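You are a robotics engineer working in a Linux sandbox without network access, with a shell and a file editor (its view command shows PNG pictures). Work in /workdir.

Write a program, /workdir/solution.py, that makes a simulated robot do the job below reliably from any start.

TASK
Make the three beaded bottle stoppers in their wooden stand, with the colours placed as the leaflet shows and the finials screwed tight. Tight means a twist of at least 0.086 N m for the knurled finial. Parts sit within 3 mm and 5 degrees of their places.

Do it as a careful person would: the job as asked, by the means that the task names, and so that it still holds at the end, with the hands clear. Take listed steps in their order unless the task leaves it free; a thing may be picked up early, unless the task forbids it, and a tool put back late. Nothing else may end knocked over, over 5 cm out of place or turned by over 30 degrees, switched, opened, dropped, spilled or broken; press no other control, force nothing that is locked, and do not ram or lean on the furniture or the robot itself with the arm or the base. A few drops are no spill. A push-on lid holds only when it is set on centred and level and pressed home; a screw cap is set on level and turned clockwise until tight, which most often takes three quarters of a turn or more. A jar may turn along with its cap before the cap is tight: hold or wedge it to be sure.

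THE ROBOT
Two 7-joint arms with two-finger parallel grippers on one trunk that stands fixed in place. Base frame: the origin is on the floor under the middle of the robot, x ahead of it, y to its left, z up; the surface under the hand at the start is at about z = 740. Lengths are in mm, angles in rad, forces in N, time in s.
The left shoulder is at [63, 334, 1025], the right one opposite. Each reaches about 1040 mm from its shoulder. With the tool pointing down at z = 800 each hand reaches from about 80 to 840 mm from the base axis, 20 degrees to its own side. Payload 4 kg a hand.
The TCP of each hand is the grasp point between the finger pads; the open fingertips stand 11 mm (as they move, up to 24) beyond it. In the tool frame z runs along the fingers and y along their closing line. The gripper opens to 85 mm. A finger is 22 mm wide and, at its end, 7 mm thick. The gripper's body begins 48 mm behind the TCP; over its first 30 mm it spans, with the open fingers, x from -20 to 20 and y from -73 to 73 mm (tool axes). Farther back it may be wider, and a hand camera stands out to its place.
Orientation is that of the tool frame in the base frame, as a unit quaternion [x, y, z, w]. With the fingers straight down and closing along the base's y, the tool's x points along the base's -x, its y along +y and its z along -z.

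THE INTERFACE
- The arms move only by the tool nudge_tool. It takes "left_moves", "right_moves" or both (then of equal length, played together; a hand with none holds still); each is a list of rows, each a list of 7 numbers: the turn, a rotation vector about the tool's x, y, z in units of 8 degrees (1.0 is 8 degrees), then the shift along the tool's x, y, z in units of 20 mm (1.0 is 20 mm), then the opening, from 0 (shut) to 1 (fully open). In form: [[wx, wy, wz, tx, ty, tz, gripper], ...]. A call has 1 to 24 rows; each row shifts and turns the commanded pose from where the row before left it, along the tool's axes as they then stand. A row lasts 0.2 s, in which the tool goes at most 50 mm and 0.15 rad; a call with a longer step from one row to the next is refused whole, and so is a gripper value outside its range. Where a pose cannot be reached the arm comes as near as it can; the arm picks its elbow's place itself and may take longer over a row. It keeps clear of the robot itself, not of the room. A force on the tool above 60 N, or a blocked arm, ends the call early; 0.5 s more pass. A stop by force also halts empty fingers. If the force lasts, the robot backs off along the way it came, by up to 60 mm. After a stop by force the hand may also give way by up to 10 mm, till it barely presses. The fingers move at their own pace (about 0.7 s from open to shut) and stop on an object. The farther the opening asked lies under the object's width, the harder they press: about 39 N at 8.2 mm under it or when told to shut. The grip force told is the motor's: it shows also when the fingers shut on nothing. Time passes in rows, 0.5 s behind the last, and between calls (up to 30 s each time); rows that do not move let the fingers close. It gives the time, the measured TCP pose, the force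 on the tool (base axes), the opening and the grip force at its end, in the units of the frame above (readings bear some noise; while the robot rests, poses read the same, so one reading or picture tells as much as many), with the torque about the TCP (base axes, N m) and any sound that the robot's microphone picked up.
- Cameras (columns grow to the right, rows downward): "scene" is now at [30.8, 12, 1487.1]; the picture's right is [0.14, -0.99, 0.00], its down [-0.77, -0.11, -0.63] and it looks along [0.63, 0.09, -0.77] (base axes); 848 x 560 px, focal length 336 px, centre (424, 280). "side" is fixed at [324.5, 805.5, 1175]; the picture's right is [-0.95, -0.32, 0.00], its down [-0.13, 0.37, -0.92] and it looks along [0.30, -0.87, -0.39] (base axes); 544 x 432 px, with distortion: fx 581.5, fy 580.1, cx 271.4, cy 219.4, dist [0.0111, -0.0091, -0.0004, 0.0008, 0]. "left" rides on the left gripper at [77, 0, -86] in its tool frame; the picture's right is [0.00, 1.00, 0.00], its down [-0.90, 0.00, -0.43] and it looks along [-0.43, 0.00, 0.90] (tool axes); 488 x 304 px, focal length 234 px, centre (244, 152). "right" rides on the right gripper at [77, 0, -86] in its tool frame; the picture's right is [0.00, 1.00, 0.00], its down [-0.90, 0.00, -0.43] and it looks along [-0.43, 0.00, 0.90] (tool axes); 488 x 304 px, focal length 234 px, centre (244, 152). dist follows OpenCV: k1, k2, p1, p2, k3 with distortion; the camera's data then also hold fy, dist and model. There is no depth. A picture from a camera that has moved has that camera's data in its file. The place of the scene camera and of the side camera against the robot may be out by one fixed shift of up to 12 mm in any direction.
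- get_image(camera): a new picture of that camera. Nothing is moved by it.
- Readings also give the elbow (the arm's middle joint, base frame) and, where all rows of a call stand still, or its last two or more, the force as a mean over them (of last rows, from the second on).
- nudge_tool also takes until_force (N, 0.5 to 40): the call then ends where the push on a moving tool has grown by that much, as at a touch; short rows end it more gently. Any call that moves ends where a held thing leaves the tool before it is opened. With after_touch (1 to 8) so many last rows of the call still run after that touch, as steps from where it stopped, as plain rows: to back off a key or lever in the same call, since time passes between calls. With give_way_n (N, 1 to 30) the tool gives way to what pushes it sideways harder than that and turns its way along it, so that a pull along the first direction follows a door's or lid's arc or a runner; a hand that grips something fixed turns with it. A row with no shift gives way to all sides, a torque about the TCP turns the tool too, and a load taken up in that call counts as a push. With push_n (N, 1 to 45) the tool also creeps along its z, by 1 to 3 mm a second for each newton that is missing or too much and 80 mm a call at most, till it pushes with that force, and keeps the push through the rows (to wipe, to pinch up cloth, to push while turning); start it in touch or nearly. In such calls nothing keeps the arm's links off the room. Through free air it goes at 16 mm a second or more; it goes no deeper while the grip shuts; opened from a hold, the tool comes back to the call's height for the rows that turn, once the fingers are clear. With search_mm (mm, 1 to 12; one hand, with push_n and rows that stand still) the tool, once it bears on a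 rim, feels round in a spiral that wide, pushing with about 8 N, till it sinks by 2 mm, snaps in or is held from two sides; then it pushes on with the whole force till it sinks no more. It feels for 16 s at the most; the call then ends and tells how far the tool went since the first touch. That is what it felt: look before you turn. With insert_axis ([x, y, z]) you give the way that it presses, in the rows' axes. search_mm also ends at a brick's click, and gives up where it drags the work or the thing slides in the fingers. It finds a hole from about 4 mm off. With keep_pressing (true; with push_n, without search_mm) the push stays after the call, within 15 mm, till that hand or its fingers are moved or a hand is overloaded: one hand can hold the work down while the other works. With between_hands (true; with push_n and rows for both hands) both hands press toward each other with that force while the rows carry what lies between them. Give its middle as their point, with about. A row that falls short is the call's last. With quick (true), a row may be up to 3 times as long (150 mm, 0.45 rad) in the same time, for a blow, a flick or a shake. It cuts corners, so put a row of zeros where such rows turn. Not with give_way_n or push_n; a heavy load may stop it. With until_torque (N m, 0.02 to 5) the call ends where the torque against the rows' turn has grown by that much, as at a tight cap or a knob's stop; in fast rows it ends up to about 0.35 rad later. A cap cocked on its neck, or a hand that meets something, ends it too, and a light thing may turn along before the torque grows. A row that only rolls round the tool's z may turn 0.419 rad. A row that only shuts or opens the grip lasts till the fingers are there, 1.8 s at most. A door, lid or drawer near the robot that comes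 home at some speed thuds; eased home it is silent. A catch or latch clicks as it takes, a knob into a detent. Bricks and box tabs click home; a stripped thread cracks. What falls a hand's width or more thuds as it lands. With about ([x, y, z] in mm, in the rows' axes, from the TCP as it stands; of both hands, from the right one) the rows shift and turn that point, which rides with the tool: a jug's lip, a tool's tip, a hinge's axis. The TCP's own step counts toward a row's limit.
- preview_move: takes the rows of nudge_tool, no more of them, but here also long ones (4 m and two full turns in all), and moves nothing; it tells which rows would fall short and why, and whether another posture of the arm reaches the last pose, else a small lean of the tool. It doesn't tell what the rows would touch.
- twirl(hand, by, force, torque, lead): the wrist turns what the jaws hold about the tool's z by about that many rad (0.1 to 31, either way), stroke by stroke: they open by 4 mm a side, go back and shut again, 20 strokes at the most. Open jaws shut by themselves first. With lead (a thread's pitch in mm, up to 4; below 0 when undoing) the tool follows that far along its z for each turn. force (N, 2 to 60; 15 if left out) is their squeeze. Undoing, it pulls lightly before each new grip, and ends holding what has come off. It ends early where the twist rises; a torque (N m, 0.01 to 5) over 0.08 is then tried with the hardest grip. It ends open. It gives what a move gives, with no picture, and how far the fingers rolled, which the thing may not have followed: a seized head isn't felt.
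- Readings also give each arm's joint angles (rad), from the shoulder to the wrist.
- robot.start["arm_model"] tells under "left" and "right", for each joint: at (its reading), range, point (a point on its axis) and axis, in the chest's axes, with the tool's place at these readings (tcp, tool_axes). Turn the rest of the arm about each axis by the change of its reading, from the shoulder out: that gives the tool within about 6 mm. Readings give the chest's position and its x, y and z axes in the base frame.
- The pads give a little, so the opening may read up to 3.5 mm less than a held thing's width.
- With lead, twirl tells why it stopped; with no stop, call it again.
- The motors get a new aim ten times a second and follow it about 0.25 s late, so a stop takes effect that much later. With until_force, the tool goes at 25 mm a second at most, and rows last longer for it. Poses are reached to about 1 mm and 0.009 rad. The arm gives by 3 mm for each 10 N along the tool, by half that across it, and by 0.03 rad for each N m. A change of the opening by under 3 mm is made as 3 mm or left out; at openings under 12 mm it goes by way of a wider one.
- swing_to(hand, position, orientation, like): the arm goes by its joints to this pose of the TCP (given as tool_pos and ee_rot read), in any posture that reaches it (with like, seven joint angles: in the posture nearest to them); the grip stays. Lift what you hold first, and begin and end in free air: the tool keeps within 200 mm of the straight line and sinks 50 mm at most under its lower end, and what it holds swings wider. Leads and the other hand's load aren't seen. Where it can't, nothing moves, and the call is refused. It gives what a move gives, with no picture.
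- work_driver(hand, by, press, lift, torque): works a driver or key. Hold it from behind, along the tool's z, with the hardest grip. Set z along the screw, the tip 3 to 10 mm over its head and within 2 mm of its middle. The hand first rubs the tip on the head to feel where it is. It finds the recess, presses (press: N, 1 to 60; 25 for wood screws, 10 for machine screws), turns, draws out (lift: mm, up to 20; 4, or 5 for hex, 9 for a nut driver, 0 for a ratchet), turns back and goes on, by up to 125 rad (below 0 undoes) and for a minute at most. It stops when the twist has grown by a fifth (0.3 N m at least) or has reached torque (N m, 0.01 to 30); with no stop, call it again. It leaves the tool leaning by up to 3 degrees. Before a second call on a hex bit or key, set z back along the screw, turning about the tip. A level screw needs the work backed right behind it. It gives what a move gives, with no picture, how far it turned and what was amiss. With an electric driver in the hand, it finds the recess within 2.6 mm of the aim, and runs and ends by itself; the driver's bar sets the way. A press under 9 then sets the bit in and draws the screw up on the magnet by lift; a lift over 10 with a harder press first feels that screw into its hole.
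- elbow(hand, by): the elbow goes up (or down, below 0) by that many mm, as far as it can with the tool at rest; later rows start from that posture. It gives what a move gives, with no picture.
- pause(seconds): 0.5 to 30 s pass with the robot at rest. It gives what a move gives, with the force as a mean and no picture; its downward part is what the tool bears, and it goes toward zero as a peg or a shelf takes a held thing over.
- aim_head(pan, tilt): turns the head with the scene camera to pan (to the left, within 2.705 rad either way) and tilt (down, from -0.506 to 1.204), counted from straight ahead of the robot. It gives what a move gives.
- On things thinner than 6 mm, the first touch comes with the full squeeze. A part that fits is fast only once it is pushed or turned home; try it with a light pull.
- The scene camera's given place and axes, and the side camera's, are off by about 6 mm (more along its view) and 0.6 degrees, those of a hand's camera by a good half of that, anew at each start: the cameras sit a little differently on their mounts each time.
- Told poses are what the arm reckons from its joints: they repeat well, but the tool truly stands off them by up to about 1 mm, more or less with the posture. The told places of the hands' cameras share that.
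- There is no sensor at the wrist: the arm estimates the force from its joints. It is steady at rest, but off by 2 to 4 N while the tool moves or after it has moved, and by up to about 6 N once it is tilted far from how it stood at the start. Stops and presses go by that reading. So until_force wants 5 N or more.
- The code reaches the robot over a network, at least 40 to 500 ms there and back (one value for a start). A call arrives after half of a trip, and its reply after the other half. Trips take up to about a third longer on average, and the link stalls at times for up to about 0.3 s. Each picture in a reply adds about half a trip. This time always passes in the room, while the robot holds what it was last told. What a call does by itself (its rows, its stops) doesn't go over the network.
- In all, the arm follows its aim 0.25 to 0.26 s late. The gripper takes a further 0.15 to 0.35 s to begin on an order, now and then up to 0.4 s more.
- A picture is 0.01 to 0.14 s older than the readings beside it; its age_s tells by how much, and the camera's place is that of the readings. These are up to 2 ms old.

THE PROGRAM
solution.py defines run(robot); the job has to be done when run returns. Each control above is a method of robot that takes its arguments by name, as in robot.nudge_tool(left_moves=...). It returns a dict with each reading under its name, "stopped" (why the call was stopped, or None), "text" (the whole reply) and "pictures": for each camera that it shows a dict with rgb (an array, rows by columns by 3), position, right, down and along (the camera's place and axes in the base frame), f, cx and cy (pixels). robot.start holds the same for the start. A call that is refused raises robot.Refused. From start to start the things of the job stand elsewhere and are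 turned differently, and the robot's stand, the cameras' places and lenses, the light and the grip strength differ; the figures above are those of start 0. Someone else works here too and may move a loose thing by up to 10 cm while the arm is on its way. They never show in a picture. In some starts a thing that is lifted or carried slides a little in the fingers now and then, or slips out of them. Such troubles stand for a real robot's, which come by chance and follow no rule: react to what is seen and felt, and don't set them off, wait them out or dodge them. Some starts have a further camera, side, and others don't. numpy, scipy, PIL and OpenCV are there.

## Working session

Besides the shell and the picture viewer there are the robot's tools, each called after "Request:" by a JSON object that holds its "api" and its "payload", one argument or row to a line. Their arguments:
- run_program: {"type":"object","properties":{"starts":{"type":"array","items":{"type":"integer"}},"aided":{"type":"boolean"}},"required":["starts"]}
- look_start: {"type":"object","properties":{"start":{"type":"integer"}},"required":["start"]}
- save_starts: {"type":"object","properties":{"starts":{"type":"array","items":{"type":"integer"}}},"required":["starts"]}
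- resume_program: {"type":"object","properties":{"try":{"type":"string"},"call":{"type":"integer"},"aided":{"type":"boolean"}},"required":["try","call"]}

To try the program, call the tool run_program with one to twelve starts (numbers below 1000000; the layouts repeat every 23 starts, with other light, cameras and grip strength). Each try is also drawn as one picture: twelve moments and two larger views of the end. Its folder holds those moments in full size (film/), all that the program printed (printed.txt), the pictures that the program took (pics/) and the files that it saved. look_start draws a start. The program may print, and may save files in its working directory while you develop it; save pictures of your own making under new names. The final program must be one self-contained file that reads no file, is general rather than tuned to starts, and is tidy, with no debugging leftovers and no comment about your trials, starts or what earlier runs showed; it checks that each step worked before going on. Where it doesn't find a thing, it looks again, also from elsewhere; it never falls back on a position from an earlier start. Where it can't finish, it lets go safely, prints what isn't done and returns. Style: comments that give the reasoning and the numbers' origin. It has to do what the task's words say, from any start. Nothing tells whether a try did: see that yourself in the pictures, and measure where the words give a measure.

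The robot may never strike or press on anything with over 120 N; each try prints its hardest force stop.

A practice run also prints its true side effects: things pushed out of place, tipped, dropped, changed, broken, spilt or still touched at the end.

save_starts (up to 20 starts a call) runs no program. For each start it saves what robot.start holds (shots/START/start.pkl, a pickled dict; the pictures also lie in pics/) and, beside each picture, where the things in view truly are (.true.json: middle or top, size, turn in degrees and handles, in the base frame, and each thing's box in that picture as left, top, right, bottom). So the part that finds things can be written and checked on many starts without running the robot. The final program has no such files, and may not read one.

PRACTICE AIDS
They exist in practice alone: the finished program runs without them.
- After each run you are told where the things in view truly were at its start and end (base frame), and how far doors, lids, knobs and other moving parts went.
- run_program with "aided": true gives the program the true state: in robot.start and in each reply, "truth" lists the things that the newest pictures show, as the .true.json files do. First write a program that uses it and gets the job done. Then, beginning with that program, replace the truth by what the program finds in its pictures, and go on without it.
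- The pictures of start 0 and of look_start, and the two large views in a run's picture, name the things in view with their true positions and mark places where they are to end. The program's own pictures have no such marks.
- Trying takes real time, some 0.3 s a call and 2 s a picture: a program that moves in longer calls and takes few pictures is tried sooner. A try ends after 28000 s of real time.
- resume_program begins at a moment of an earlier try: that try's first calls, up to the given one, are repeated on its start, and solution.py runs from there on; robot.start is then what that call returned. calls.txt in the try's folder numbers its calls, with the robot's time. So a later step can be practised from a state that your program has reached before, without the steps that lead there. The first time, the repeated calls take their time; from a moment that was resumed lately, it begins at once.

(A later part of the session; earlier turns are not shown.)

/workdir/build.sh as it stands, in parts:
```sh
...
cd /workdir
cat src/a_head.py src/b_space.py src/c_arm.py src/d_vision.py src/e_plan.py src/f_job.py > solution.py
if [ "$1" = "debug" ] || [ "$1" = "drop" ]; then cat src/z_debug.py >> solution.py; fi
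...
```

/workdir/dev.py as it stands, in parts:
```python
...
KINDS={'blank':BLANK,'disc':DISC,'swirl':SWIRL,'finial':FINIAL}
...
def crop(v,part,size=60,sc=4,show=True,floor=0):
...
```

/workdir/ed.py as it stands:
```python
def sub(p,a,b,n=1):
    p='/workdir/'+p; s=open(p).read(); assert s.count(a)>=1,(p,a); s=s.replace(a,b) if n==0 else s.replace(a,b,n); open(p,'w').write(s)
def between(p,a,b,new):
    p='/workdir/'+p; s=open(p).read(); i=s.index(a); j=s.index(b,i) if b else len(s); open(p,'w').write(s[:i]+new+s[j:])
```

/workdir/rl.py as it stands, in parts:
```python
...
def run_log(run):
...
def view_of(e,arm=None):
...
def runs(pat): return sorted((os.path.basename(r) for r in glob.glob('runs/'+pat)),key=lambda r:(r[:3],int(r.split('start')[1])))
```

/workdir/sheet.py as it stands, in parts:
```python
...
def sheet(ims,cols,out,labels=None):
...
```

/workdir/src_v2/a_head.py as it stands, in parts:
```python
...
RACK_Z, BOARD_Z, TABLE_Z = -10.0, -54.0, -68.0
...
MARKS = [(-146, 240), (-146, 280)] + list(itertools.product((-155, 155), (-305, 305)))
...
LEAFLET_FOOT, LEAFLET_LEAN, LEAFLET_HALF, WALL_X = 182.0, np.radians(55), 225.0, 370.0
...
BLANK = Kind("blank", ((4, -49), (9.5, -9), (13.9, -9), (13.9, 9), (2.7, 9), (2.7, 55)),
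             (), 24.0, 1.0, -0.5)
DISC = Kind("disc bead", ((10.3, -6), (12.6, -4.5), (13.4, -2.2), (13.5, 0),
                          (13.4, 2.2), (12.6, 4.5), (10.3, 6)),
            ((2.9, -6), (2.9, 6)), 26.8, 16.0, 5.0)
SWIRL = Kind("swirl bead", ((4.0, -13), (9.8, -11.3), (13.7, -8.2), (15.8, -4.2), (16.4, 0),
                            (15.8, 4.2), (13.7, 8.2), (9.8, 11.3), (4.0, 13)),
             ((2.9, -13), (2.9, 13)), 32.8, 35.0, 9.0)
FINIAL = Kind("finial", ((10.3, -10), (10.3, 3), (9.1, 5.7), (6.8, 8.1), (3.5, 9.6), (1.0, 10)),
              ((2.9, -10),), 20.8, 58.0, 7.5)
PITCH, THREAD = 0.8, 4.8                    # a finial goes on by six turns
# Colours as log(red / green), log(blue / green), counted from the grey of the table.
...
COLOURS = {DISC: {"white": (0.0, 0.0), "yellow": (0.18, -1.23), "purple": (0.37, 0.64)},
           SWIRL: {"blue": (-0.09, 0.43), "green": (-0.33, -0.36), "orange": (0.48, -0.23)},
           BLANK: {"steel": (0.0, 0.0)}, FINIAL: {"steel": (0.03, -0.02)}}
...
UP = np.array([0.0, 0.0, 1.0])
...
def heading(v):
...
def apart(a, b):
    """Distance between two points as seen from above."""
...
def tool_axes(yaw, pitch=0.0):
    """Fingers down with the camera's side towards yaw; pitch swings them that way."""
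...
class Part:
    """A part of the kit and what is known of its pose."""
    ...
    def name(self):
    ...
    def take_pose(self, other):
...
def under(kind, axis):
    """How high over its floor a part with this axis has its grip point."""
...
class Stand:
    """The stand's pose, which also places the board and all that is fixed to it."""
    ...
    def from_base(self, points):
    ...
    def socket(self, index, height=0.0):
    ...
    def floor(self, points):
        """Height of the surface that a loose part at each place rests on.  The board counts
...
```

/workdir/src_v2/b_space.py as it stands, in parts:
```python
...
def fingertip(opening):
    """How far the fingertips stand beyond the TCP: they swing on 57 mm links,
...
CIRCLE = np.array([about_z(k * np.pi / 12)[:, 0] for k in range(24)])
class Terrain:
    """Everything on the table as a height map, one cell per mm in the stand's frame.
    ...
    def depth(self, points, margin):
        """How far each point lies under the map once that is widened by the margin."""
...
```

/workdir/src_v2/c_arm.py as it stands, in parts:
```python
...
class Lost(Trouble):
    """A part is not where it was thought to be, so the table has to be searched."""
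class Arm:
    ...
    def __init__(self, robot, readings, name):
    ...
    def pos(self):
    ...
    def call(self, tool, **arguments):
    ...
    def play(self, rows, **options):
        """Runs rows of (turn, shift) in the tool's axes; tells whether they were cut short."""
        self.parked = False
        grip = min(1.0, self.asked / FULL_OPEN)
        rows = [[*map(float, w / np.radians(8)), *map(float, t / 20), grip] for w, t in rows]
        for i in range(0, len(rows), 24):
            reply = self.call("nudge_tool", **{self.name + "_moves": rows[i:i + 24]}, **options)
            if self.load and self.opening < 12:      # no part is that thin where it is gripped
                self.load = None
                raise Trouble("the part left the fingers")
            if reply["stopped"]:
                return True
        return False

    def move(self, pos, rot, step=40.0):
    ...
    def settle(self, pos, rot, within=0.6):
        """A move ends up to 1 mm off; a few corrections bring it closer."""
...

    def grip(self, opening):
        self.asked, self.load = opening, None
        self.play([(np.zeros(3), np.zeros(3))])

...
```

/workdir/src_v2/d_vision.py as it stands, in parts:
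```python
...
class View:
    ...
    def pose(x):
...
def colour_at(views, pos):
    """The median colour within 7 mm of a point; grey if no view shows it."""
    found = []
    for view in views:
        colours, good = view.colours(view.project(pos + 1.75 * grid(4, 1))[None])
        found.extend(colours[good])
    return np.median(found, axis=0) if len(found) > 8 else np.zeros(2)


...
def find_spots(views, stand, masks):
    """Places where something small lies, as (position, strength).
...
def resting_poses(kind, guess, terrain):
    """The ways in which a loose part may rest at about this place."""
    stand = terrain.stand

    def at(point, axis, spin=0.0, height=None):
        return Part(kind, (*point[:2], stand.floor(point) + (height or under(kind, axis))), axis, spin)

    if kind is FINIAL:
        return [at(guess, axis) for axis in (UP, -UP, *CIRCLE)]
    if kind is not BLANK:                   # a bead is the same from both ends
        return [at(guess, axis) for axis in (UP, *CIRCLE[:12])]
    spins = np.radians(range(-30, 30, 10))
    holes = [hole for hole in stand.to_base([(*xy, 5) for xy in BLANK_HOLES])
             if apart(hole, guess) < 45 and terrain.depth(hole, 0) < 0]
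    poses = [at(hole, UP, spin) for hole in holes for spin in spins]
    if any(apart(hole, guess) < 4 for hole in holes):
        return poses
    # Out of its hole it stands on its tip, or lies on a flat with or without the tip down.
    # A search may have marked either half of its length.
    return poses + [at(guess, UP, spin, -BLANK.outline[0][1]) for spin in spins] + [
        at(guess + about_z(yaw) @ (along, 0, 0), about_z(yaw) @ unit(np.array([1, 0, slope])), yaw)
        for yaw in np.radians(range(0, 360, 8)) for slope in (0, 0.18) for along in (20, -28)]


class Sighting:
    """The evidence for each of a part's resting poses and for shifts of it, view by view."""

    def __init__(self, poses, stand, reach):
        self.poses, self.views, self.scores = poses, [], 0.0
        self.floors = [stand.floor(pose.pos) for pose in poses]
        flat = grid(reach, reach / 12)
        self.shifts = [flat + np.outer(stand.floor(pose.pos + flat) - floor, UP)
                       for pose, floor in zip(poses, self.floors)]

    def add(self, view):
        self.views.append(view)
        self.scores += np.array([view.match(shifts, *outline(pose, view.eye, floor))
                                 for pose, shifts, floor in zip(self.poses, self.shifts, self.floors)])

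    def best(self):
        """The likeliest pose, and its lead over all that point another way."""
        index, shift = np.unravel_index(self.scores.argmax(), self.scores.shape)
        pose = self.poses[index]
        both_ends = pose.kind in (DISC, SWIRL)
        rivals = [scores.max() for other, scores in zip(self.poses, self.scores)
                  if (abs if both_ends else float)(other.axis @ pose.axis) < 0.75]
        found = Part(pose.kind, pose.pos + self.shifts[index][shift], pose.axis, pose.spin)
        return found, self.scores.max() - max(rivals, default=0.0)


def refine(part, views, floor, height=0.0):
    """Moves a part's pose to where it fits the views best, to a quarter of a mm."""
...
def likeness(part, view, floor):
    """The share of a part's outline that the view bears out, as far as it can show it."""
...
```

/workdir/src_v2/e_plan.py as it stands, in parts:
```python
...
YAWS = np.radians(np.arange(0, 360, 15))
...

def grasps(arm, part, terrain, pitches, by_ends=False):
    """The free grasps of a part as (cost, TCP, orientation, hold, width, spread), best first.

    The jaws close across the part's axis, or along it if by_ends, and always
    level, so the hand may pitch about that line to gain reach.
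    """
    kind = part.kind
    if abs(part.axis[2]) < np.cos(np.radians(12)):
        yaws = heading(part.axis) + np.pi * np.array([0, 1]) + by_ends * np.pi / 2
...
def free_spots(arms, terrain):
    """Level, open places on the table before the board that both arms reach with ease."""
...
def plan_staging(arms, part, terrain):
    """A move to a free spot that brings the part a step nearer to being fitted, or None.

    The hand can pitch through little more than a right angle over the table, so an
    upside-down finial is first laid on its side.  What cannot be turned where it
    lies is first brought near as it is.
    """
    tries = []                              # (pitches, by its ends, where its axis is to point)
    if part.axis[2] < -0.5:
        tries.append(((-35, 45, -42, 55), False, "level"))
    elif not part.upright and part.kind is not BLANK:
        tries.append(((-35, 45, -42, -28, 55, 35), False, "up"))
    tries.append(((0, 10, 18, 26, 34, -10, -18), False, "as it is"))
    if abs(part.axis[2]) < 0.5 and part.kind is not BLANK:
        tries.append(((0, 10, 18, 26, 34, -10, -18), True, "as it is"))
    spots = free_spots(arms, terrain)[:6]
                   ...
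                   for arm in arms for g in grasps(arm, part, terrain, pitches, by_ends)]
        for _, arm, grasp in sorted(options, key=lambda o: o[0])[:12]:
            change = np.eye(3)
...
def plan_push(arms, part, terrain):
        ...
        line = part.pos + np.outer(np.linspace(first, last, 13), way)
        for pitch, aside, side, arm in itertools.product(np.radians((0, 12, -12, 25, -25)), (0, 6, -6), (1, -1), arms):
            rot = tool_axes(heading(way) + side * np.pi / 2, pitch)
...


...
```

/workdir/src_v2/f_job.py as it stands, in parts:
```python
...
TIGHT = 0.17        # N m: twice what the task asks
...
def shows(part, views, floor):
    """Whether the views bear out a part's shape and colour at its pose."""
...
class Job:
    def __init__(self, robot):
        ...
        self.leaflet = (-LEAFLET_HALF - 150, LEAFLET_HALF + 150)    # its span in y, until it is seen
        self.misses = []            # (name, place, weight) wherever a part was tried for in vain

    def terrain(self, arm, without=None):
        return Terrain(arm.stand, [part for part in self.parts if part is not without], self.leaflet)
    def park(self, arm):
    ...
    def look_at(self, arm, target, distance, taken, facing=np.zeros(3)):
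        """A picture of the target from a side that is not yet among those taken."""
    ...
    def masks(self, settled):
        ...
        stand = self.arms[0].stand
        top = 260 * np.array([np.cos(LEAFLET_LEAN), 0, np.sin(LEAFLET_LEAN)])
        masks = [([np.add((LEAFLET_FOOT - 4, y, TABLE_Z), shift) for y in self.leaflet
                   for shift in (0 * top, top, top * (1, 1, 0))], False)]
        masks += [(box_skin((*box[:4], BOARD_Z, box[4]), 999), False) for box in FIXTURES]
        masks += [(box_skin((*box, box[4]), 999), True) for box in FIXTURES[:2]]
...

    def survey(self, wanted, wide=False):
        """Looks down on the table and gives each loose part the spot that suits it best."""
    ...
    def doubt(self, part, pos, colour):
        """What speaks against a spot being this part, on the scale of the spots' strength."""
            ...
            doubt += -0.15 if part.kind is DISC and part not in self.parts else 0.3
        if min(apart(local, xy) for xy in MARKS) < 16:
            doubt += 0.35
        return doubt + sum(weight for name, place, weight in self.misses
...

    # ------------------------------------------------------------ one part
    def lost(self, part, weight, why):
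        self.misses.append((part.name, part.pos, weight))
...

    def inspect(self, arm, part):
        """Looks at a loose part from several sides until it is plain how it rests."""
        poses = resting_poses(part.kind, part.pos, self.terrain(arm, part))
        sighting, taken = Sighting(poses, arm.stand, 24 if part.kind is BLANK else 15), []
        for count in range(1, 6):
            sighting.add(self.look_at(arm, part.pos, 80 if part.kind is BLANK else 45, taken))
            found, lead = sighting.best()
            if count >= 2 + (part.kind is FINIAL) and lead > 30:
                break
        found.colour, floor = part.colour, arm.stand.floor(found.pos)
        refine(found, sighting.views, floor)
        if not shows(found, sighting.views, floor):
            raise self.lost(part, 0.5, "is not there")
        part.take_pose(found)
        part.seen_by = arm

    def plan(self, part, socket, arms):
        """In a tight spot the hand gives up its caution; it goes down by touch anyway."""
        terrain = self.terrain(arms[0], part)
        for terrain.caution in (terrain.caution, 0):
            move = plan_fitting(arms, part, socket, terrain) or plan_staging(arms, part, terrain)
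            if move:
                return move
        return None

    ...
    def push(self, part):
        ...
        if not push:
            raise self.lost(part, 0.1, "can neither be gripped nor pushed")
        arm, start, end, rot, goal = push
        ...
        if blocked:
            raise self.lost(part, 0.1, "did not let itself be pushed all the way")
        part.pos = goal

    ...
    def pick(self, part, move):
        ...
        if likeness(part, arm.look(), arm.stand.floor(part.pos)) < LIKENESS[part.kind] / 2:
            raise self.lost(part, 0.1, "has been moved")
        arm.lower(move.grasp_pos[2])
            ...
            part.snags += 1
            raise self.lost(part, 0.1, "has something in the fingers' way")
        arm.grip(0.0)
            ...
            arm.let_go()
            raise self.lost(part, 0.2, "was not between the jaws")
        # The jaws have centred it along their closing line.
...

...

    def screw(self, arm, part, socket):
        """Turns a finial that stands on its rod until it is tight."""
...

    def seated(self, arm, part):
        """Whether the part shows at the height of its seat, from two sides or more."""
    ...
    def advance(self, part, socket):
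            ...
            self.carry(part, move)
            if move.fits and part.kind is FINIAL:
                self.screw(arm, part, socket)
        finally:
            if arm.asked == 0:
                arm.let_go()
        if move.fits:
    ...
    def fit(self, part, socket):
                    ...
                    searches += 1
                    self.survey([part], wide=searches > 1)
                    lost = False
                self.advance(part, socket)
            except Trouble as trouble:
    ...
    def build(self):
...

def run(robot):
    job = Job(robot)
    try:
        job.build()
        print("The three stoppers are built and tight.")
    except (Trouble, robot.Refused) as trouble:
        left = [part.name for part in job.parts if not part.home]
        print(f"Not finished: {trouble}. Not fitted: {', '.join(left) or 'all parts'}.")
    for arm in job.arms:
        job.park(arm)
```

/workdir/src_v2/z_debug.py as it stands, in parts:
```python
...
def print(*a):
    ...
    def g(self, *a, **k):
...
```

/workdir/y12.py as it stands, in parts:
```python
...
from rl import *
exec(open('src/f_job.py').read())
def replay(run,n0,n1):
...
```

```bash
cd /workdir && python3 - <<'E'
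from ed import *
sub('src/c_arm.py',"self.opening < 12:      # no part is that thin where it is gripped","self.opening < 9:       # no part is that thin where it is gripped")

# propped poses
sub('src/d_vision.py','''class Sighting:''','''def propped_poses(part):
    """Wedged behind the board or leaning on something, a part may point any way and ride higher."""
    tilts = np.radians(np.arange(22.5, 180 if part.kind is FINIAL else 91, 22.5))
    axes = [UP] + [np.sin(tilt) * way + np.cos(tilt) * UP for tilt in tilts for way in CIRCLE[::2]]
    return [Part(part.kind, part.pos + rise * UP, axis) for axis in axes for rise in (0, 4, 8)]


class Sighting:''')
sub('src/d_vision.py','''    def __init__(self, poses, stand, reach):
        self.poses, self.views, self.scores = poses, [], 0.0''','''    def __init__(self, poses, stand, reach, views=()):
        self.poses, self.views, self.scores = poses, [], 0.0''')
sub('src/d_vision.py','''                       for pose, floor in zip(poses, self.floors)]

    def add''','''                       for pose, floor in zip(poses, self.floors)]
        for view in views:
            self.add(view)

    def add''')
E
cat > y13.py <<'E'
# propped fit on logged inspect views: run n0 n1 kind guess
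from rl import *
def test(run,n0,n1,kind,guess,colour):
    L=run_log(run); es=[e for e in L if 'pic' in e and n0<=e['n']<=n1 and e['tag'].endswith('inspect')]
    views=[view_of(e) for e in es]; st=Stand(*es[-1]['stand'])
    key=kind.name.split()[0]
    t=min([t for e in es for t in e['truth'] if key in t['name']],key=lambda t:np.linalg.norm(np.array(t['centre'])-guess))
    T=Terrain(st,[],(-225,225)); g=np.array(guess,float)
    s=Sighting(resting_poses(kind,g,T),st,15,views); f,lead=s.best(); fl=st.floor(f.pos); refine(f,views,fl)
    print(run,'truth',t['centre'],t['tilt'],t['yaw']); print('  rest',f.pos,f.axis,np.round([likeness(f,v,fl) for v in views],2),round(s.scores.max()))
    t0=time.time(); g[2]=st.floor(g)+under(kind,UP)
    s=Sighting(propped_poses(Part(kind,g)),st,15,views); f,lead=s.best(); fl=st.floor(f.pos); refine(f,views,fl,2)
    print('  prop',f.pos,f.axis,np.round([likeness(f,v,fl) for v in views],2),round(s.scores.max()),round(lead),f'{time.time()-t0:.1f}s')
    return [crop(v,f,floor=fl) for v in views]
if __name__=='__main__':
    ims=[]
    for a in [('020_start1',542,556,SWIRL,(832,-66,752),'blue'),('020_start1',589,607,SWIRL,(832,-66,752),'blue'),('020_start16',533,545,SWIRL,(782,-29,753),'orange'),('020_start16',577,591,SWIRL,(782,-29,753),'orange'),
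          ('020_start16',504,514,SWIRL,(613,-78,821),''),('020_start16',624,645,SWIRL,(648,71,767),''),('020_start16',773,785,SWIRL,(628,7,821),''),('020_start1',690,701,SWIRL,(252,46,752),''),('020_start22',947,966,FINIAL,(633,-3,818),''),('020_start21',241,247,DISC,(697,-172,765),''),('020_start21',278,302,DISC,(657,-126,759),'')]:
        r=test(*a); ims+=(r+r+r)[:5]
    sheet(ims[:20],5,'v/y13.png',['']*20)
E
python3 y13.py
```

```text
020_start1 truth [836.0, -63.0, 762.0] 162 114.0
  rest [837.   -62.25 756.61] [-0.71  0.71  0.  ] [0.53 0.48 0.27 0.66] 354
  prop [837.   -62.75 762.71] [-0.19  0.33  0.92] [0.83 0.82 0.74 0.93] 554 61 3.7s
020_start1 truth [836.0, -63.0, 762.0] 162 114.0
  rest [838.75 -61.   756.61] [-0.67  0.74  0.  ] [0.67 0.34 0.28 0.44 0.73] 420
  prop [837.   -62.75 762.46] [-0.33 -0.19  0.92] [0.9  0.68 0.59 0.79 0.8 ] 705 52 4.7s
020_start16 truth [787.0, -27.0, 761.0] 60 74.0
  rest [789.   -29.75 756.11] [-0.5   0.87  0.  ] [0.58 0.68 0.42 0.37] 319
  prop [786.25 -26.25 760.96] [-0.7  -0.07  0.71] [0.56 0.87 0.72 0.63] 493 55 3.8s
020_start16 truth [787.0, -27.0, 761.0] 60 74.0
  rest [788.25 -28.5  756.11] [-0.36  0.93  0.  ] [0.36 0.7  0.3  0.32 0.65] 374
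  prop [785.25 -26.75 760.71] [-0.71 -0.04  0.71] [0.67 0.64 0.66 0.65 0.8 ] 626 77 4.9s
020_start16 truth [614.0, -10.0, 843.0] 0 -179.0
  rest [611.5  -76.5  823.71] [0.71 0.71 0.  ] [0.31 0.53 0.73 0.75 0.45] 436
  prop [612.25 -78.5  820.56] [ 0.59 -0.81  0.  ] [0.59 0.73 0.82 0.61 0.37] 473 10 4.9s
020_start16 truth [614.0, 59.0, 843.0] 0 97.0
  rest [639.25  66.   824.11] [-0.95  0.31  0.  ] [0.3  0.11 0.18 0.33 0.41] 256
  prop [638.25  71.   822.96] [0.66 0.25 0.71] [ 0.36 -0.02  0.15  0.37  0.42] 266 4 4.8s
020_start16 truth [614.0, -10.0, 843.0] 0 -179.0
  rest [615.    -5.   824.11] [-0.89  0.45  0.  ] [0.53 0.53 0.17] 189
  prop [613.75  -7.75 827.96] [-0.81  0.59  0.  ] [0.43 0.53 0.25] 200 30 2.9s
020_start1 truth [572.0, -49.0, 767.0] 0 127.0
  rest [245.    44.25 756.61] [0.99 0.1  0.  ] [-0.03 -0.06  0.12  0.16  0.25] 74
  prop [243.    61.5  761.21] [ 0.92 -0.05  0.38] [ 0.04 -0.01  0.33  0.05  0.19] 113 0 4.9s
020_start22 truth [613.0, -10.0, 871.0] 0 -55.0
  rest [617.    -8.75 817.81] [0. 0. 1.] [0.36 0.3  0.29 0.27] 285
  prop [616.75 -13.75 824.31] [ 0.33 -0.19  0.92] [0.23 0.37 0.52 0.16] 311 8 25.5s
020_start21 truth [787.0, -191.0, 753.0] 90 -81.0
  rest [ 702.25 -175.5   765.51] [0. 0. 1.] [0.05 0.4  0.35] 128
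  prop [ 705.25 -177.5   765.26] [-0.47  0.53  0.71] [0.4  0.58 0.23] 153 13 2.4s
020_start21 truth [787.0, -191.0, 753.0] 90 -81.0
  rest [ 643.   -128.    759.51] [0. 0. 1.] [0.05 0.12 0.08 0.15 0.25] 105
  prop [ 643.75 -127.    760.01] [-0.07  0.7   0.71] [0.14 0.15 0.32 0.14 0.35] 149 40 3.9s
```

View /workdir/v/y13.png

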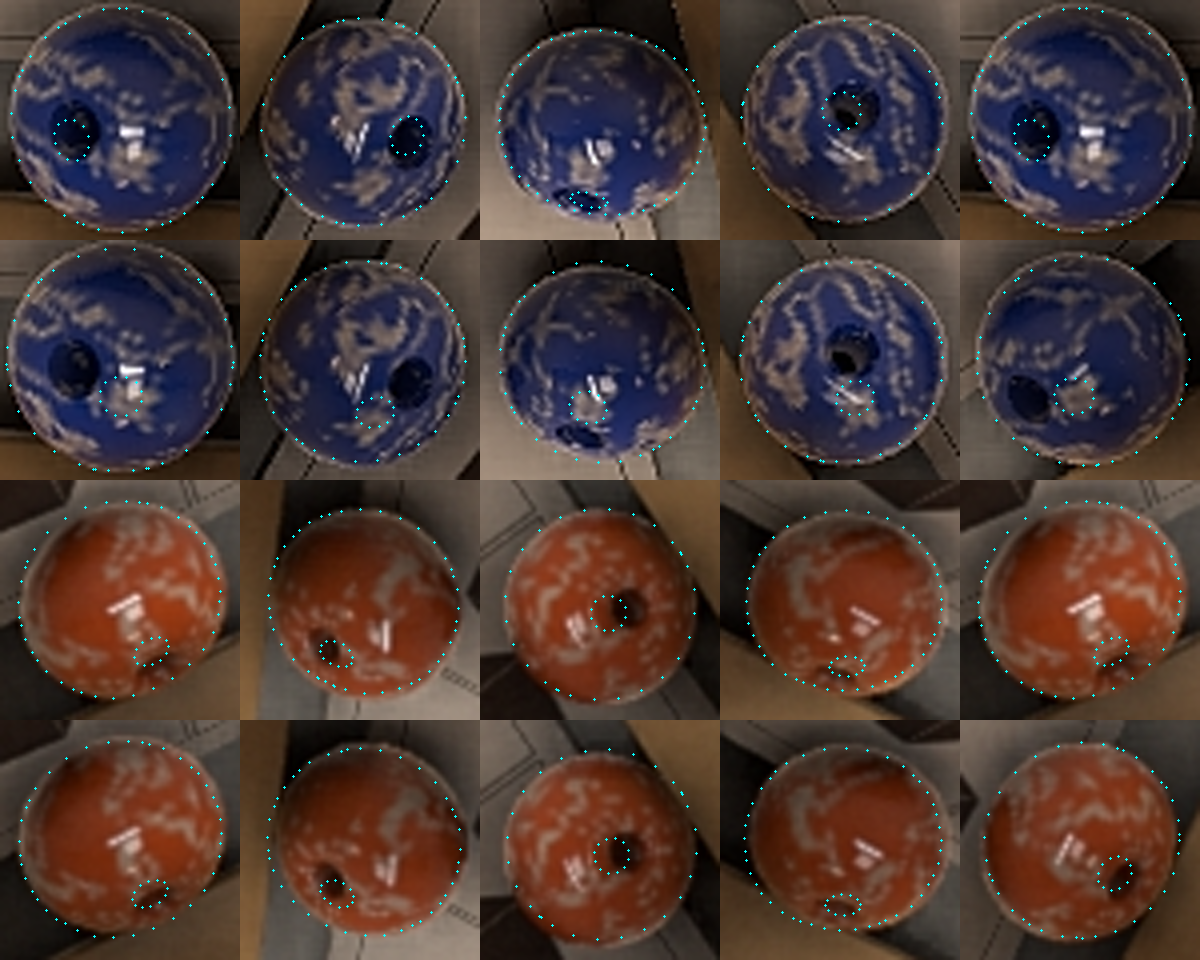

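```bash
cd /workdir && python3 - <<'E'
from ed import *
between('src/d_vision.py','def propped_poses','class Sighting','''def propped_poses(bead):
    """Wedged behind the board or leaning on something, a bead may point any way and ride higher."""
    axes = [UP] + [np.sin(tilt) * way + np.cos(tilt) * UP
                   for tilt in np.radians((22, 45, 67, 90)) for way in CIRCLE[::2]]
    return [Part(bead.kind, bead.pos + rise * UP, axis) for axis in axes for rise in (0, 4, 8)]


''')
E
cat > y14.py <<'E'
from rl import *
import re
from multiprocessing import Pool
def one(run):
    cv2.setNumThreads(1)
    L=run_log(run); N=open(f'runs/{run}/notes.txt').read(); out=[]
    for m in re.finditer(r'\[(\d+)\] inspect \w+ (\w+) (disc|swirl) bead \[([^\]]*)\]',N):
        n=int(m[1]); kind=KINDS[m[3]]; g=np.array(m[4].split(),float)
        es=[]; 
        for e in L[:n][::-1]:
            if not e['tag'].endswith('inspect') or e['arm']!=L[n-1]['arm']: break
            if 'pic' in e: es.append(e)
        es=es[:5]
        if len(es)<2: continue
        views=[view_of(e) for e in es]; st=Stand(*es[0]['stand']); T=Terrain(st,[],(-225,225))
        ts=[t for e in es for t in e['truth'] or [] if m[3] in t['name']]
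        t=min(ts,key=lambda t:np.linalg.norm(np.array(t['centre'])-g))
        s=Sighting(resting_poses(kind,g,T),st,15,views); f,lead=s.best()
        p=Sighting(propped_poses(f),st,4,views); q,_=p.best()
        out.append((p.scores.max()/s.scores.max(),run,n,m[2],t['tilt'],len(views),(f.pos-t['centre']).round(1),(q.pos-t['centre']).round(1),q.axis.round(1)))
    return out
if __name__=='__main__':
    R=sum(Pool(6).map(one,runs('017_*')+runs('020_*')),[])
    R.sort(key=lambda r:-r[0]); print(len(R),np.percentile([r[0] for r in R],[10,50,90]))
    for r in R[:14]: print(round(r[0],2),*r[1:])
E
nproc; time python3 y14.py
```

```text
2
136 [1. 1. 1.]
1.57 020_start22 480 purple 62 4 [1.3 0.3 0.3] [0.3 2.  0.3] [-0.  -0.9  0.4]
1.55 020_start22 382 purple 62 4 [1.3 0.  0.3] [0.6 2.  0.3] [-0.  -0.9  0.4]
1.49 020_start22 330 purple 62 4 [ 1.3 -0.2  0.3] [0.6 1.8 0.3] [-0.  -0.9  0.4]
1.23 020_start19 176 white 38 3 [-0.1 -0.6  2. ] [-0.8  0.7  2. ] [-0.4  0.6  0.7]
1.21 020_start21 201 yellow 90 2 [-0.5 -2.   0. ] [ 1.9 -0.3  0. ] [0.9 0.  0.4]
1.18 020_start22 678 green 148 4 [-0.9  2.4  1.2] [0.4 1.4 1.2] [0.4 0.  0.9]
1.17 020_start22 730 green 148 3 [-0.6 -1.4  1.2] [-0.3 -1.4  1.2] [0.4 0.  0.9]
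1.1 020_start22 692 green 148 4 [-0.9 -0.1 -2.2] [-0.2 -1.1  1.8] [0.4 0.  0.9]
1.07 020_start22 754 green 148 3 [-0.6 -0.4 -2.2] [-0.6  0.3 -2.2] [ 0.4 -0.6  0.7]
1.05 020_start12 324 purple 165 2 [-1.8  0.5 -0.3] [-1.5  0.8 -0.3] [-0.2 -0.3  0.9]
1.04 020_start16 302 purple 0 2 [-1.1  2.  -0.3] [-0.1 -0.3  3.7] [-0.2 -0.3  0.9]
1.01 020_start11 221 white 180 2 [ 0.4 -1.  -0.4] [0.7 1.3 3.6] [0.  0.7 0.7]
1.01 020_start11 439 orange 0 2 [ 1.8 -0.1 -0.4] [ 1.1 -1.1 -0.4] [0. 0. 1.]
1.01 017_start7 262 orange 0 2 [-1.3 -0.3  0.7] [-1.6 -0.3  0.7] [0. 0. 1.]
real	2m43.131s
user	4m45.021s
sys	0m1.083s
```

```bash
cd /workdir && python3 - <<'E'
from ed import *
between('src/f_job.py','    def lost(self','    def plan(self','''    def inspect(self, arm, part):
        """Looks at a loose part from several sides until it is plain how it rests."""
        terrain, taken = self.terrain(arm, part), []
        sighting = Sighting(resting_poses(part.kind, part.pos, terrain), arm.stand, 24 if part.kind is BLANK else 15)
        for count in range(1, 6):
            sighting.add(self.look_at(arm, part.pos, 80 if part.kind is BLANK else 45, taken))
            found, lead = sighting.best()
            if count >= 2 + (part.kind is FINIAL) and lead > 30:
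                break
        if part.kind in BEADS:
            propped = Sighting(propped_poses(found), arm.stand, 6, sighting.views)
            if propped.scores.max() > 1.09 * sighting.scores.max():     # more poses fit 4 % better by chance
                found, _ = propped.best()
        found.colour, floor = part.colour, arm.stand.floor(found.pos)
        refine(found, sighting.views, floor)
        # Only a peg's tip may stand over a part's middle; what lies deeper is some other thing.
        if not shows(found, sighting.views, floor) or terrain.depth(found.pos, 0) > 5:
            self.misses.append((part.name, part.pos, 0.4))
            raise Lost(f"the {part.name} is not at {part.pos.round()}")
        part.take_pose(found)
        part.seen_by = arm

''')
sub('src/f_job.py','raise self.lost(part, 0.1, "can neither be gripped nor pushed")','raise Lost(f"the {part.name} can neither be gripped nor pushed")')
sub('src/f_job.py','raise self.lost(part, 0.1, "did not let itself be pushed all the way")','raise Lost(f"the {part.name} did not let itself be pushed all the way")')
sub('src/f_job.py','raise self.lost(part, 0.1, "has been moved")','raise Lost(f"the {part.name} has been moved")')
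sub('src/f_job.py','raise self.lost(part, 0.1, "has something in the fingers\' way")','raise Lost(f"the fingers met something on their way to the {part.name}")')
sub('src/f_job.py','raise self.lost(part, 0.2, "was not between the jaws")','raise Lost(f"the {part.name} was not between the jaws")')
sub('src/f_job.py','''                    self.survey([part], wide=searches > 1)
''','''                    self.survey([part], wide=searches > 1)
                    self.misses.append((part.name, part.pos, 0.1))      # counts if it has to be sought again
''')
sub('src/f_job.py','''        top = 260 * np.array([np.cos(LEAFLET_LEAN), 0, np.sin(LEAFLET_LEAN)])
        masks = [([np.add((LEAFLET_FOOT - 4, y, TABLE_Z), shift) for y in self.leaflet
                   for shift in (0 * top, top, top * (1, 1, 0))], False)]
''','''        # The leaflet's blank lower margin stays in, as parts come to rest against it.
        sheet = np.outer((14, 260, 260), (np.cos(LEAFLET_LEAN), 0, np.sin(LEAFLET_LEAN)))
        sheet[2, 2] = 0
        masks = [(np.vstack([sheet + (LEAFLET_FOOT, y, TABLE_Z) for y in self.leaflet]), False)]
''')
sub('src/a_head.py','PITCH, THREAD =','BEADS = (DISC, SWIRL)                       # these are the same from both ends\nPITCH, THREAD =')
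sub('src/d_vision.py','''    if kind is not BLANK:                   # a bead is the same from both ends
''','''    if kind in BEADS:
''')
sub('src/d_vision.py','''        both_ends = pose.kind in (DISC, SWIRL)
''','')
sub('src/d_vision.py','(abs if both_ends else float)','(abs if pose.kind in BEADS else float)')
# oblique grips
between('src/e_plan.py','def grasps(','    found = []\n    for yaw, pitch','''def grasps(arm, part, terrain, pitches, skew=0):
    """The free grasps of a part as (cost, TCP, orientation, hold, width, spread), best first.

    The jaws close across the part's axis, or `skew` degrees off that, and always
    level, so the hand may pitch about that line to gain reach.
    """
    kind, width = part.kind, part.kind.width
    if abs(part.axis[2]) < np.cos(np.radians(12)):
        yaws = heading(part.axis) + np.radians([skew, skew + 180])
        if kind is BLANK:
            width += 2                      # gripped by its corners (27.7), unless it rolls
        elif skew:
            along = part.axis @ tool_axes(yaws[0])[:, 1]
            width = under(kind, along * UP) + under(kind, -along * UP)
    elif kind is BLANK:
        yaws = part.spin + np.pi / 2 + np.arange(6) * np.pi / 3
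    else:
        yaws = YAWS
''')
between('src/e_plan.py','    tries = []   ','        for _, arm, grasp in sorted','''    tries = []                              # (pitches, the jaws' skew, where its axis is to point)
    if part.axis[2] < -0.5:
        tries.append(((-35, 45, -42, 55), 0, "level"))
    elif not part.upright and part.kind is not BLANK:
        tries.append(((-35, 45, -42, -28, 55, 35), 0, "up"))
    # The jaws square a part up from 10 degrees off; only a swirl bead is round enough for more.
    skews = {BLANK: (0,), SWIRL: (0, 90, *range(-75, 76, 15))}.get(part.kind, (0, 90, 10, -10))
    tries += [((0, 10, 18, 26, 34, -10, -18), skew, "as it is") for skew in skews[:1 if part.upright else None]]
    spots = free_spots(arms, terrain)[:6]
    for pitches, skew, aim in tries:
        options = [(g[0] + 0.5 * pitches.index(round(np.degrees(np.arcsin(g[2][2, 0])))), arm, g)
                   for arm in arms for g in grasps(arm, part, terrain, pitches, skew)]
''')
sub('src/e_plan.py','(0, 6, -6), (1, -1), arms','(0, 6, -6, 11, -11), (1, -1), arms')
E
cat p1.py; for a in "020_start21 211 240" "020_start1 660 690" "020_start22 1265 1295"; do python3 y12.py $a | cut -c1-200 | head -15; done
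```

```text
from dev import *
import json,glob,types
exec(open('src/f_job.py').read())
def layout(n):
    T={}
    for f in glob.glob(f'shots/{n}/pics/*.true.json'):
        for t in json.load(open(f))['things']: T[(t['name'],tuple(t['centre']))]=t
    return list(T.values())
def fake_job(n):
    st=pickle.load(open(f'shots/{n}/start.pkl','rb'))
    j=Job(types.SimpleNamespace(start=st)); T=layout(n)
    s=[t for t in T if t['name']=='stopper stand'][0]; stand=Stand(np.add(s['centre'],(0,0,27)),0)
    for a in j.arms: a.stand=stand
    for t in T:
        for k in KINDS:
            if k in t['name']:
                ax=UP if t['tilt']==0 else -UP if t['tilt']==180 else about_z(np.radians(t['yaw']+90))[:,0]
                j.parts.append(Part(KINDS[k],np.add(t['centre'],(0,0,-3*(k=='blank'))),ax,colour=t['name'].split()[0] if 'bead' in t['name'] else 'steel'))
    m={1:-55,7:25}.get(n,0); j.leaflet=(m-225,m+225)
    return j,stand
def simulate(j,stand,p,socket):
    out=''
    for k in range(5):
        m=j.plan(p,socket,j.arms)
        if not m: out+=' NONE'; break
        out+=f" {m.arm.name[0]}{np.degrees(np.arcsin(m.grasp_rot[2,0])):.0f}"+(f"/{m.spread}" if m.spread<18 else '')+(f"x{m.hold[0]:.0f}" if abs(m.hold[0])>.5 else '')
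        ch=m.place_rot@m.grasp_rot.T
        p.seen_by=m.arm
        if m.fits:
            out+=f"^{(m.place_pos+m.place_rot@m.hold)[2]-stand.socket(socket,p.kind.seat)[2]:.0f}"
            break
        p.axis=ch@p.axis; p.pos=m.place_pos+m.place_rot@m.hold; z=stand.floor(p.pos)+under(p.kind,p.axis)
        out+=f">{np.degrees(np.arcsin(m.place_rot[2,0])):.0f}^{p.pos[2]-z:.0f}"; p.pos[2]=z
    p.take_pose(Part(p.kind,stand.socket(socket,p.kind.seat))); p.home=True
    return out
if __name__=='__main__':
  for n in map(int,sys.argv[1:]):
    j,stand=fake_job(n); t0=time.time(); line=f'{n} ({len(j.parts)}) {stand.pos[:2]}'
    for kind in (BLANK,DISC,SWIRL,FINIAL):
        line+=' ||'
        for s,p in enumerate(sorted([p for p in j.parts if p.kind is kind],key=lambda p:{'white':0,'yellow':1,'purple':2,'blue':0,'green':1,'orange':2}.get(p.colour,-p.pos[1]-.01*p.pos[0]))):
            line+=simulate(j,stand,p,s)+','
    print(line,f'{time.time()-t0:.0f}s',flush=True)
[('blue swirl bead', [706.0, 87.0, 767.0]), ('yellow disc bead', [787.0, -191.0, 753.0]), ('green swirl bead', [529.0, -131.0, 767.0]), ('purple disc bead', [633.0, 230.0, 766.0]), ('orange swirl bead
[705.  88. 765.] [ 94.  96. -42.] 0.73 [-0.11  0.45]
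[ 527. -128.  765.] [ -84. -120.  -42.] 0.7 [-0.32 -0.33]
[ 609. -228.  765.] [  -2. -220.  -42.] 0.7 [ 0.48 -0.22]
[633. 230. 771.] [ 22. 238. -36.] 0.68 [0.34 0.65]
[ 789. -204.  751.] [ 178. -196.  -56.] 0.59 [ 0.11 -0.27]
[ 599. -284.  765.] [ -12. -276.  -42.] 0.56 [ 0.1  -0.07]
[ 765. -310.  765.] [ 154. -302.  -42.] 0.56 [ 0.08 -0.04]
[ 785. -178.  751.] [ 174. -170.  -56.] 0.55 [ 0.13 -0.41]
[ 461. -140.  765.] [-150. -132.  -42.] 0.51 [ 0.05 -0.02]
[463. 272. 765.] [-148.  280.  -42.] 0.5 [ 0.05 -0.14]
[463. 240. 765.] [-148.  248.  -42.] 0.47 [ 0.05 -0.13]
[695. 226. 765.] [ 84. 234. -42.] 0.35 [ 0.23 -0.33]
[567. 226. 765.] [-44. 234. -42.] 0.34 [ 0.21 -0.28]
[ 697. -172.  771.] [  86. -164.  -36.] 0.34 [ 0.22 -0.34]
[('blue swirl bead', [836.0, -63.0, 762.0]), ('green swirl bead', [572.0, -49.0, 767.0]), ('orange swirl bead', [777.0, -12.0, 767.0]), ('knurled finial', [649.0, -422.0, 751.0]), ('knurled finial', [
[568. -52. 765.] [-94.   8. -42.] 0.75 [-0.33 -0.36]
[838. -62. 751.] [176.  -2. -56.] 0.75 [-0.06  0.45]
[772. -16. 765.] [110.  44. -42.] 0.7 [ 0.56 -0.3 ]
[ 742. -344.  765.] [  80. -284.  -42.] 0.65 [ 0.11 -0.06]
[ 548. -154.  765.] [-114.  -94.  -42.] 0.6 [ 0.13 -0.09]
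[512. 220. 765.] [-150.  280.  -42.] 0.52 [ 0.11 -0.14]
[ 652. -418.  751.] [ -10. -358.  -56.] 0.51 [ 0.06 -0.03]
[514. 186. 765.] [-148.  246.  -42.] 0.48 [ 0.1  -0.12]
[ 750. -224.  771.] [  88. -164.  -36.] 0.39 [ 0.25 -0.34]
[744. 180. 765.] [ 82. 240. -42.] 0.35 [ 0.29 -0.34]
[ 680. -222.  771.] [  18. -162.  -36.] 0.34 [ 0.23 -0.32]
[ 616. -218.  765.] [ -46. -158.  -42.] 0.33 [ 0.23 -0.29]
[682. 172. 765.] [ 20. 232. -42.] 0.32 [ 0.28 -0.29]
[616. 172. 765.] [-46. 232. -42.] 0.32 [ 0.26 -0.27]
[('knurled finial', [638.0, -157.0, 764.0])]
[ 633. -163.  766.] [  20. -154.  -42.] 0.56 [ 0.17 -0.22]
[465. 269. 766.] [-148.  278.  -42.] 0.51 [ 0.06 -0.15]
[465. 229. 766.] [-148.  238.  -42.] 0.46 [ 0.06 -0.14]
[695. 229. 766.] [ 82. 238. -42.] 0.36 [ 0.25 -0.35]
[ 699. -181.  766.] [  86. -172.  -42.] 0.35 [ 0.23 -0.34]
[565. 223. 766.] [-48. 232. -42.] 0.35 [ 0.23 -0.29]
[633. 223. 766.] [ 20. 232. -42.] 0.32 [ 0.24 -0.3 ]
[787. 203. 752.] [174. 212. -56.] 0.31 [-0.01  0.  ]
[ 563. -173.  772.] [ -50. -164.  -36.] 0.31 [ 0.21 -0.29]
[ 791. -219.  752.] [ 178. -210.  -56.] 0.28 [ 0.02 -0.01]
[637.  87. 820.] [24. 96. 12.] 0.24 [ 0.2  -0.22]
[ 771. -323.  752.] [ 158. -314.  -56.] 0.24 [ 0.02 -0.03]
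[ 455. -323.  752.] [-158. -314.  -56.] 0.21 [ 0.03 -0.04]
[723. 177. 766.] [110. 186. -42.] 0.18 [ 0.22 -0.34]
```

```bash
cd /workdir && grep -h twirl runs/017_start3/notes.txt | tail -3 | cut -c1-330; python3 - <<'E'
from ed import *
between('src/f_job.py','    def screw(','    def seated(','''    def screw(self, arm, socket):
        """Turns a finial that stands on its rod until it is tight; tells whether it came so."""
        over_rod = arm.stand.socket(socket, FINIAL.seat + THREAD + fingertip(FINIAL.width) - FINIAL.depth)
        for last_try in (False, True):
            arm.grip(FINIAL.width + 12)     # whatever the grip was, the wrist must turn about the rod
            arm.settle(over_rod, arm.rot)
            arm.grip(0.0)
            if abs(arm.opening - FINIAL.width) > 2.5:
                raise Lost("the finial is not on its rod")
            turns, tight = arm.twirl(9, TIGHT)
            if tight and turns > 5:
                # The blank has turned along by half its socket's play; that is taken back.
                arm.grip(0.0)
                arm.play([(np.radians((0, 0, -2.3)), np.zeros(3))])
                return True
            if not last_try:                # it has started crooked or not at all: off and on again
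                arm.twirl(-turns - 0.25, 2 * TIGHT)
        return False

''')
sub('src/f_job.py','''            if move.fits and part.kind is FINIAL:
                self.screw(arm, part, socket)
        finally:
            if arm.asked == 0:
''','''            if move.fits and part.kind is FINIAL and not self.screw(arm, socket):
                self.faults.append(f"finial {socket + 1} from the left does not come tight")
        finally:
            if arm.asked == 0:
''')
sub('src/f_job.py','''tried for in vain
''','''tried for in vain
        self.faults = []            # what is left undone
''')
between('src/f_job.py','def run(robot)',None,'''def run(robot):
    job = Job(robot)
    try:
        job.build()
    except (Trouble, robot.Refused) as trouble:
        left = [part.name for part in job.parts if not part.home]
        job.faults += [str(trouble), "not fitted: " + (", ".join(left) or "all parts")]
    for arm in job.arms:
        job.park(arm)
    print("Not finished: " + "; ".join(job.faults) if job.faults else "The three stoppers are built and tight.")
''')
sub('src/c_arm.py','''    def grip(self, opening):''','''    def twirl(self, turns, torque):
        """Screws a finial on by so many turns (below 0: off); gives the turns made, and whether
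        the torque ended them.  One call of the tool makes two and a half turns at most."""
        sense, left, stopped = np.sign(turns), abs(turns), None
        while left > 0.1 and not stopped:
            reply = self.call("twirl", hand=self.name, by=float(sense * min(2 * np.pi * left, 24)),
                              force=15, torque=torque, lead=float(sense * PITCH))
            left, stopped = left - max(abs(reply["fingers rolled"]) / (2 * np.pi), 0.1), reply["stopped"]
        return abs(turns) - left, "torque" in (stopped or "")

    def grip(self, opening):''')
sub('src/f_job.py','''        if min(apart(local, xy) for xy in MARKS) < 16:
''','''        corners = [(LEAFLET_FOOT - 6, y + inwards) for y, inwards in zip(self.leaflet, (14, -14))]
        if min(apart(local, xy) for xy in MARKS + corners) < 16:
''')
E
cat > y15.py <<'E'
# first-survey margins on logged runs with the current masks
from y12 import *
from multiprocessing import Pool
def one(run):
    cv2.setNumThreads(1)
    L=run_log(run); ns=[e['n'] for e in L if e['tag'].endswith('survey')]
    if not ns: return run
    n1=ns[0]
    while n1+1 in ns: n1+=1
    job,st,views,settled,loose=replay(run,ns[0],n1); job.parts=settled
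    spots=find_spots(views,st,job.masks(settled)); cols=[colour_at(views,p) for p,_ in spots]; out=[]
    for k in (DISC,SWIRL,FINIAL):
        m=9
        for c in COLOURS[k]:
            p=Part(k,np.zeros(3),colour=c); ts=[t['centre'] for t in loose if k.name.split()[0] in t['name'] and (c in t['name'] or c=='steel')]
            al=[t['centre'] for t in loose]
            sc=[(job.doubt(p,pos,col)-s,min([apart(pos,t) for t in ts]+[99])<15,min(apart(pos,t) for t in al)<15,st.from_base(pos)[:2].round()) for (pos,s),col in zip(spots,cols)]
            tr=sorted(s[0] for s in sc if s[1])[:len(ts)]; f=min((s for s in sc if not s[2]),key=lambda s:s[0])
            if len(tr)<(3 if k is FINIAL else 1): out.append(f'MISSING {c}')
            elif f[0]-tr[-1]<m: m,w=f[0]-tr[-1],f[3]
        out.append(f'{m:.2f}{w}')
    return run+' '+' '.join(out)
if __name__=='__main__':
    for r in Pool(2).imap(one,runs('016_*')+runs('017_*')+runs('019_*')+runs('020_*')): print(r)
E
time python3 y15.py
```

```text
[427]   twirl {'hand': 'right', 'by': 24, 'force': 15, 'torque': 0.17, 'lead': 0.8} -> None pos [612.6  21.7 884.7] rolled 15.533 open 32.0
[428]   twirl {'hand': 'right', 'by': 24, 'force': 15, 'torque': 0.17, 'lead': 0.8} -> None pos [611.6  20.9 882.9] rolled 15.708 open 32.0
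[429]   twirl {'hand': 'right', 'by': 24, 'force': 15, 'torque': 0.17, 'lead': 0.8} -> the twist at the wrist rose to the torque asked for pos [612.1  22.2 881.8] rolled 6.632 open 31.7
016_start0 0.43[186. -52.] 0.92[28. 98.] 0.40[186. -52.]
016_start13 0.36[-254. -262.] 0.85[ 84. 146.] 0.30[-254. -192.]
017_start1 0.84[-148.  278.] 0.78[28. 96.] 0.55[-146.  240.]
017_start2 0.85[ 186. -212.] 0.81[26. 96.] 0.54[-148.  282.]
017_start3 0.48[186. 100.] 0.88[26. 96.] 0.21[186. 100.]
017_start4 0.33[186. 100.] 0.32[ 28. -94.] 0.02[186. 100.]
017_start5 0.81[-148.  278.] 0.74[-34.   0.] 0.35[-148.  278.]
017_start7 0.61[186. -28.] 0.77[-34.  68.] 0.18[186. 124.]
017_start8 0.60[186. 100.] 0.69[  22. -100.] -0.08[186. 100.]
017_start10
017_start18 0.63[186. 102.] 0.91[ 26. -90.] 0.35[186. 102.]
017_start20 0.42[186. 102.] 0.67[  -2. -100.] 0.23[  -2. -100.]
019_start6 0.60[186. -52.] 0.76[  4. -98.] 0.31[186. -52.]
019_start9 0.44[-260.  -56.] 0.82[26. 96.] 0.36[-260.  -56.]
019_start11 0.63[ 192. -580.] 0.87[-34.  40.] 0.12[ 192. -580.]
019_start12 0.68[186. 100.] 0.81[  8. -84.] 0.31[186. 100.]
019_start14 0.58[186. 104.] 0.84[ 82. 148.] 0.12[186. -50.]
019_start15 0.69[-148.  284.] 0.83[ 28. -96.] 0.55[-148.  284.]
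019_start19 0.46[-264.  136.] 0.87[ 84. 144.] 0.32[-264.  270.]
019_start21 0.61[186. 100.] 0.93[ 28. -92.] 0.01[186. 100.]
020_start1 0.87[ 184. -258.] 0.78[26. 96.] 0.53[-148.  278.]
020_start9 0.47[-260.  -56.] 0.82[26. 96.] 0.38[-260.  -56.]
020_start11 0.89[ 186. -216.] 0.88[-34.  42.] 0.40[-148.  278.]
020_start12 0.69[186. 102.] 0.82[ 26. -90.] 0.27[186. 102.]
020_start16 0.48[-266.  100.] 0.87[26. 98.] 0.09[-266.  280.]
020_start19 0.43[-260.  268.] 0.83[ 84. 144.] 0.30[-260.  268.]
020_start21 0.59[186. 100.] 0.90[ 26. -90.] -0.04[186. 100.]
020_start22 0.61[186. -50.] 0.91[  8. -84.] 0.27[186. 100.]
real	0m7.415s
user	0m12.655s
sys	0m0.894s
```

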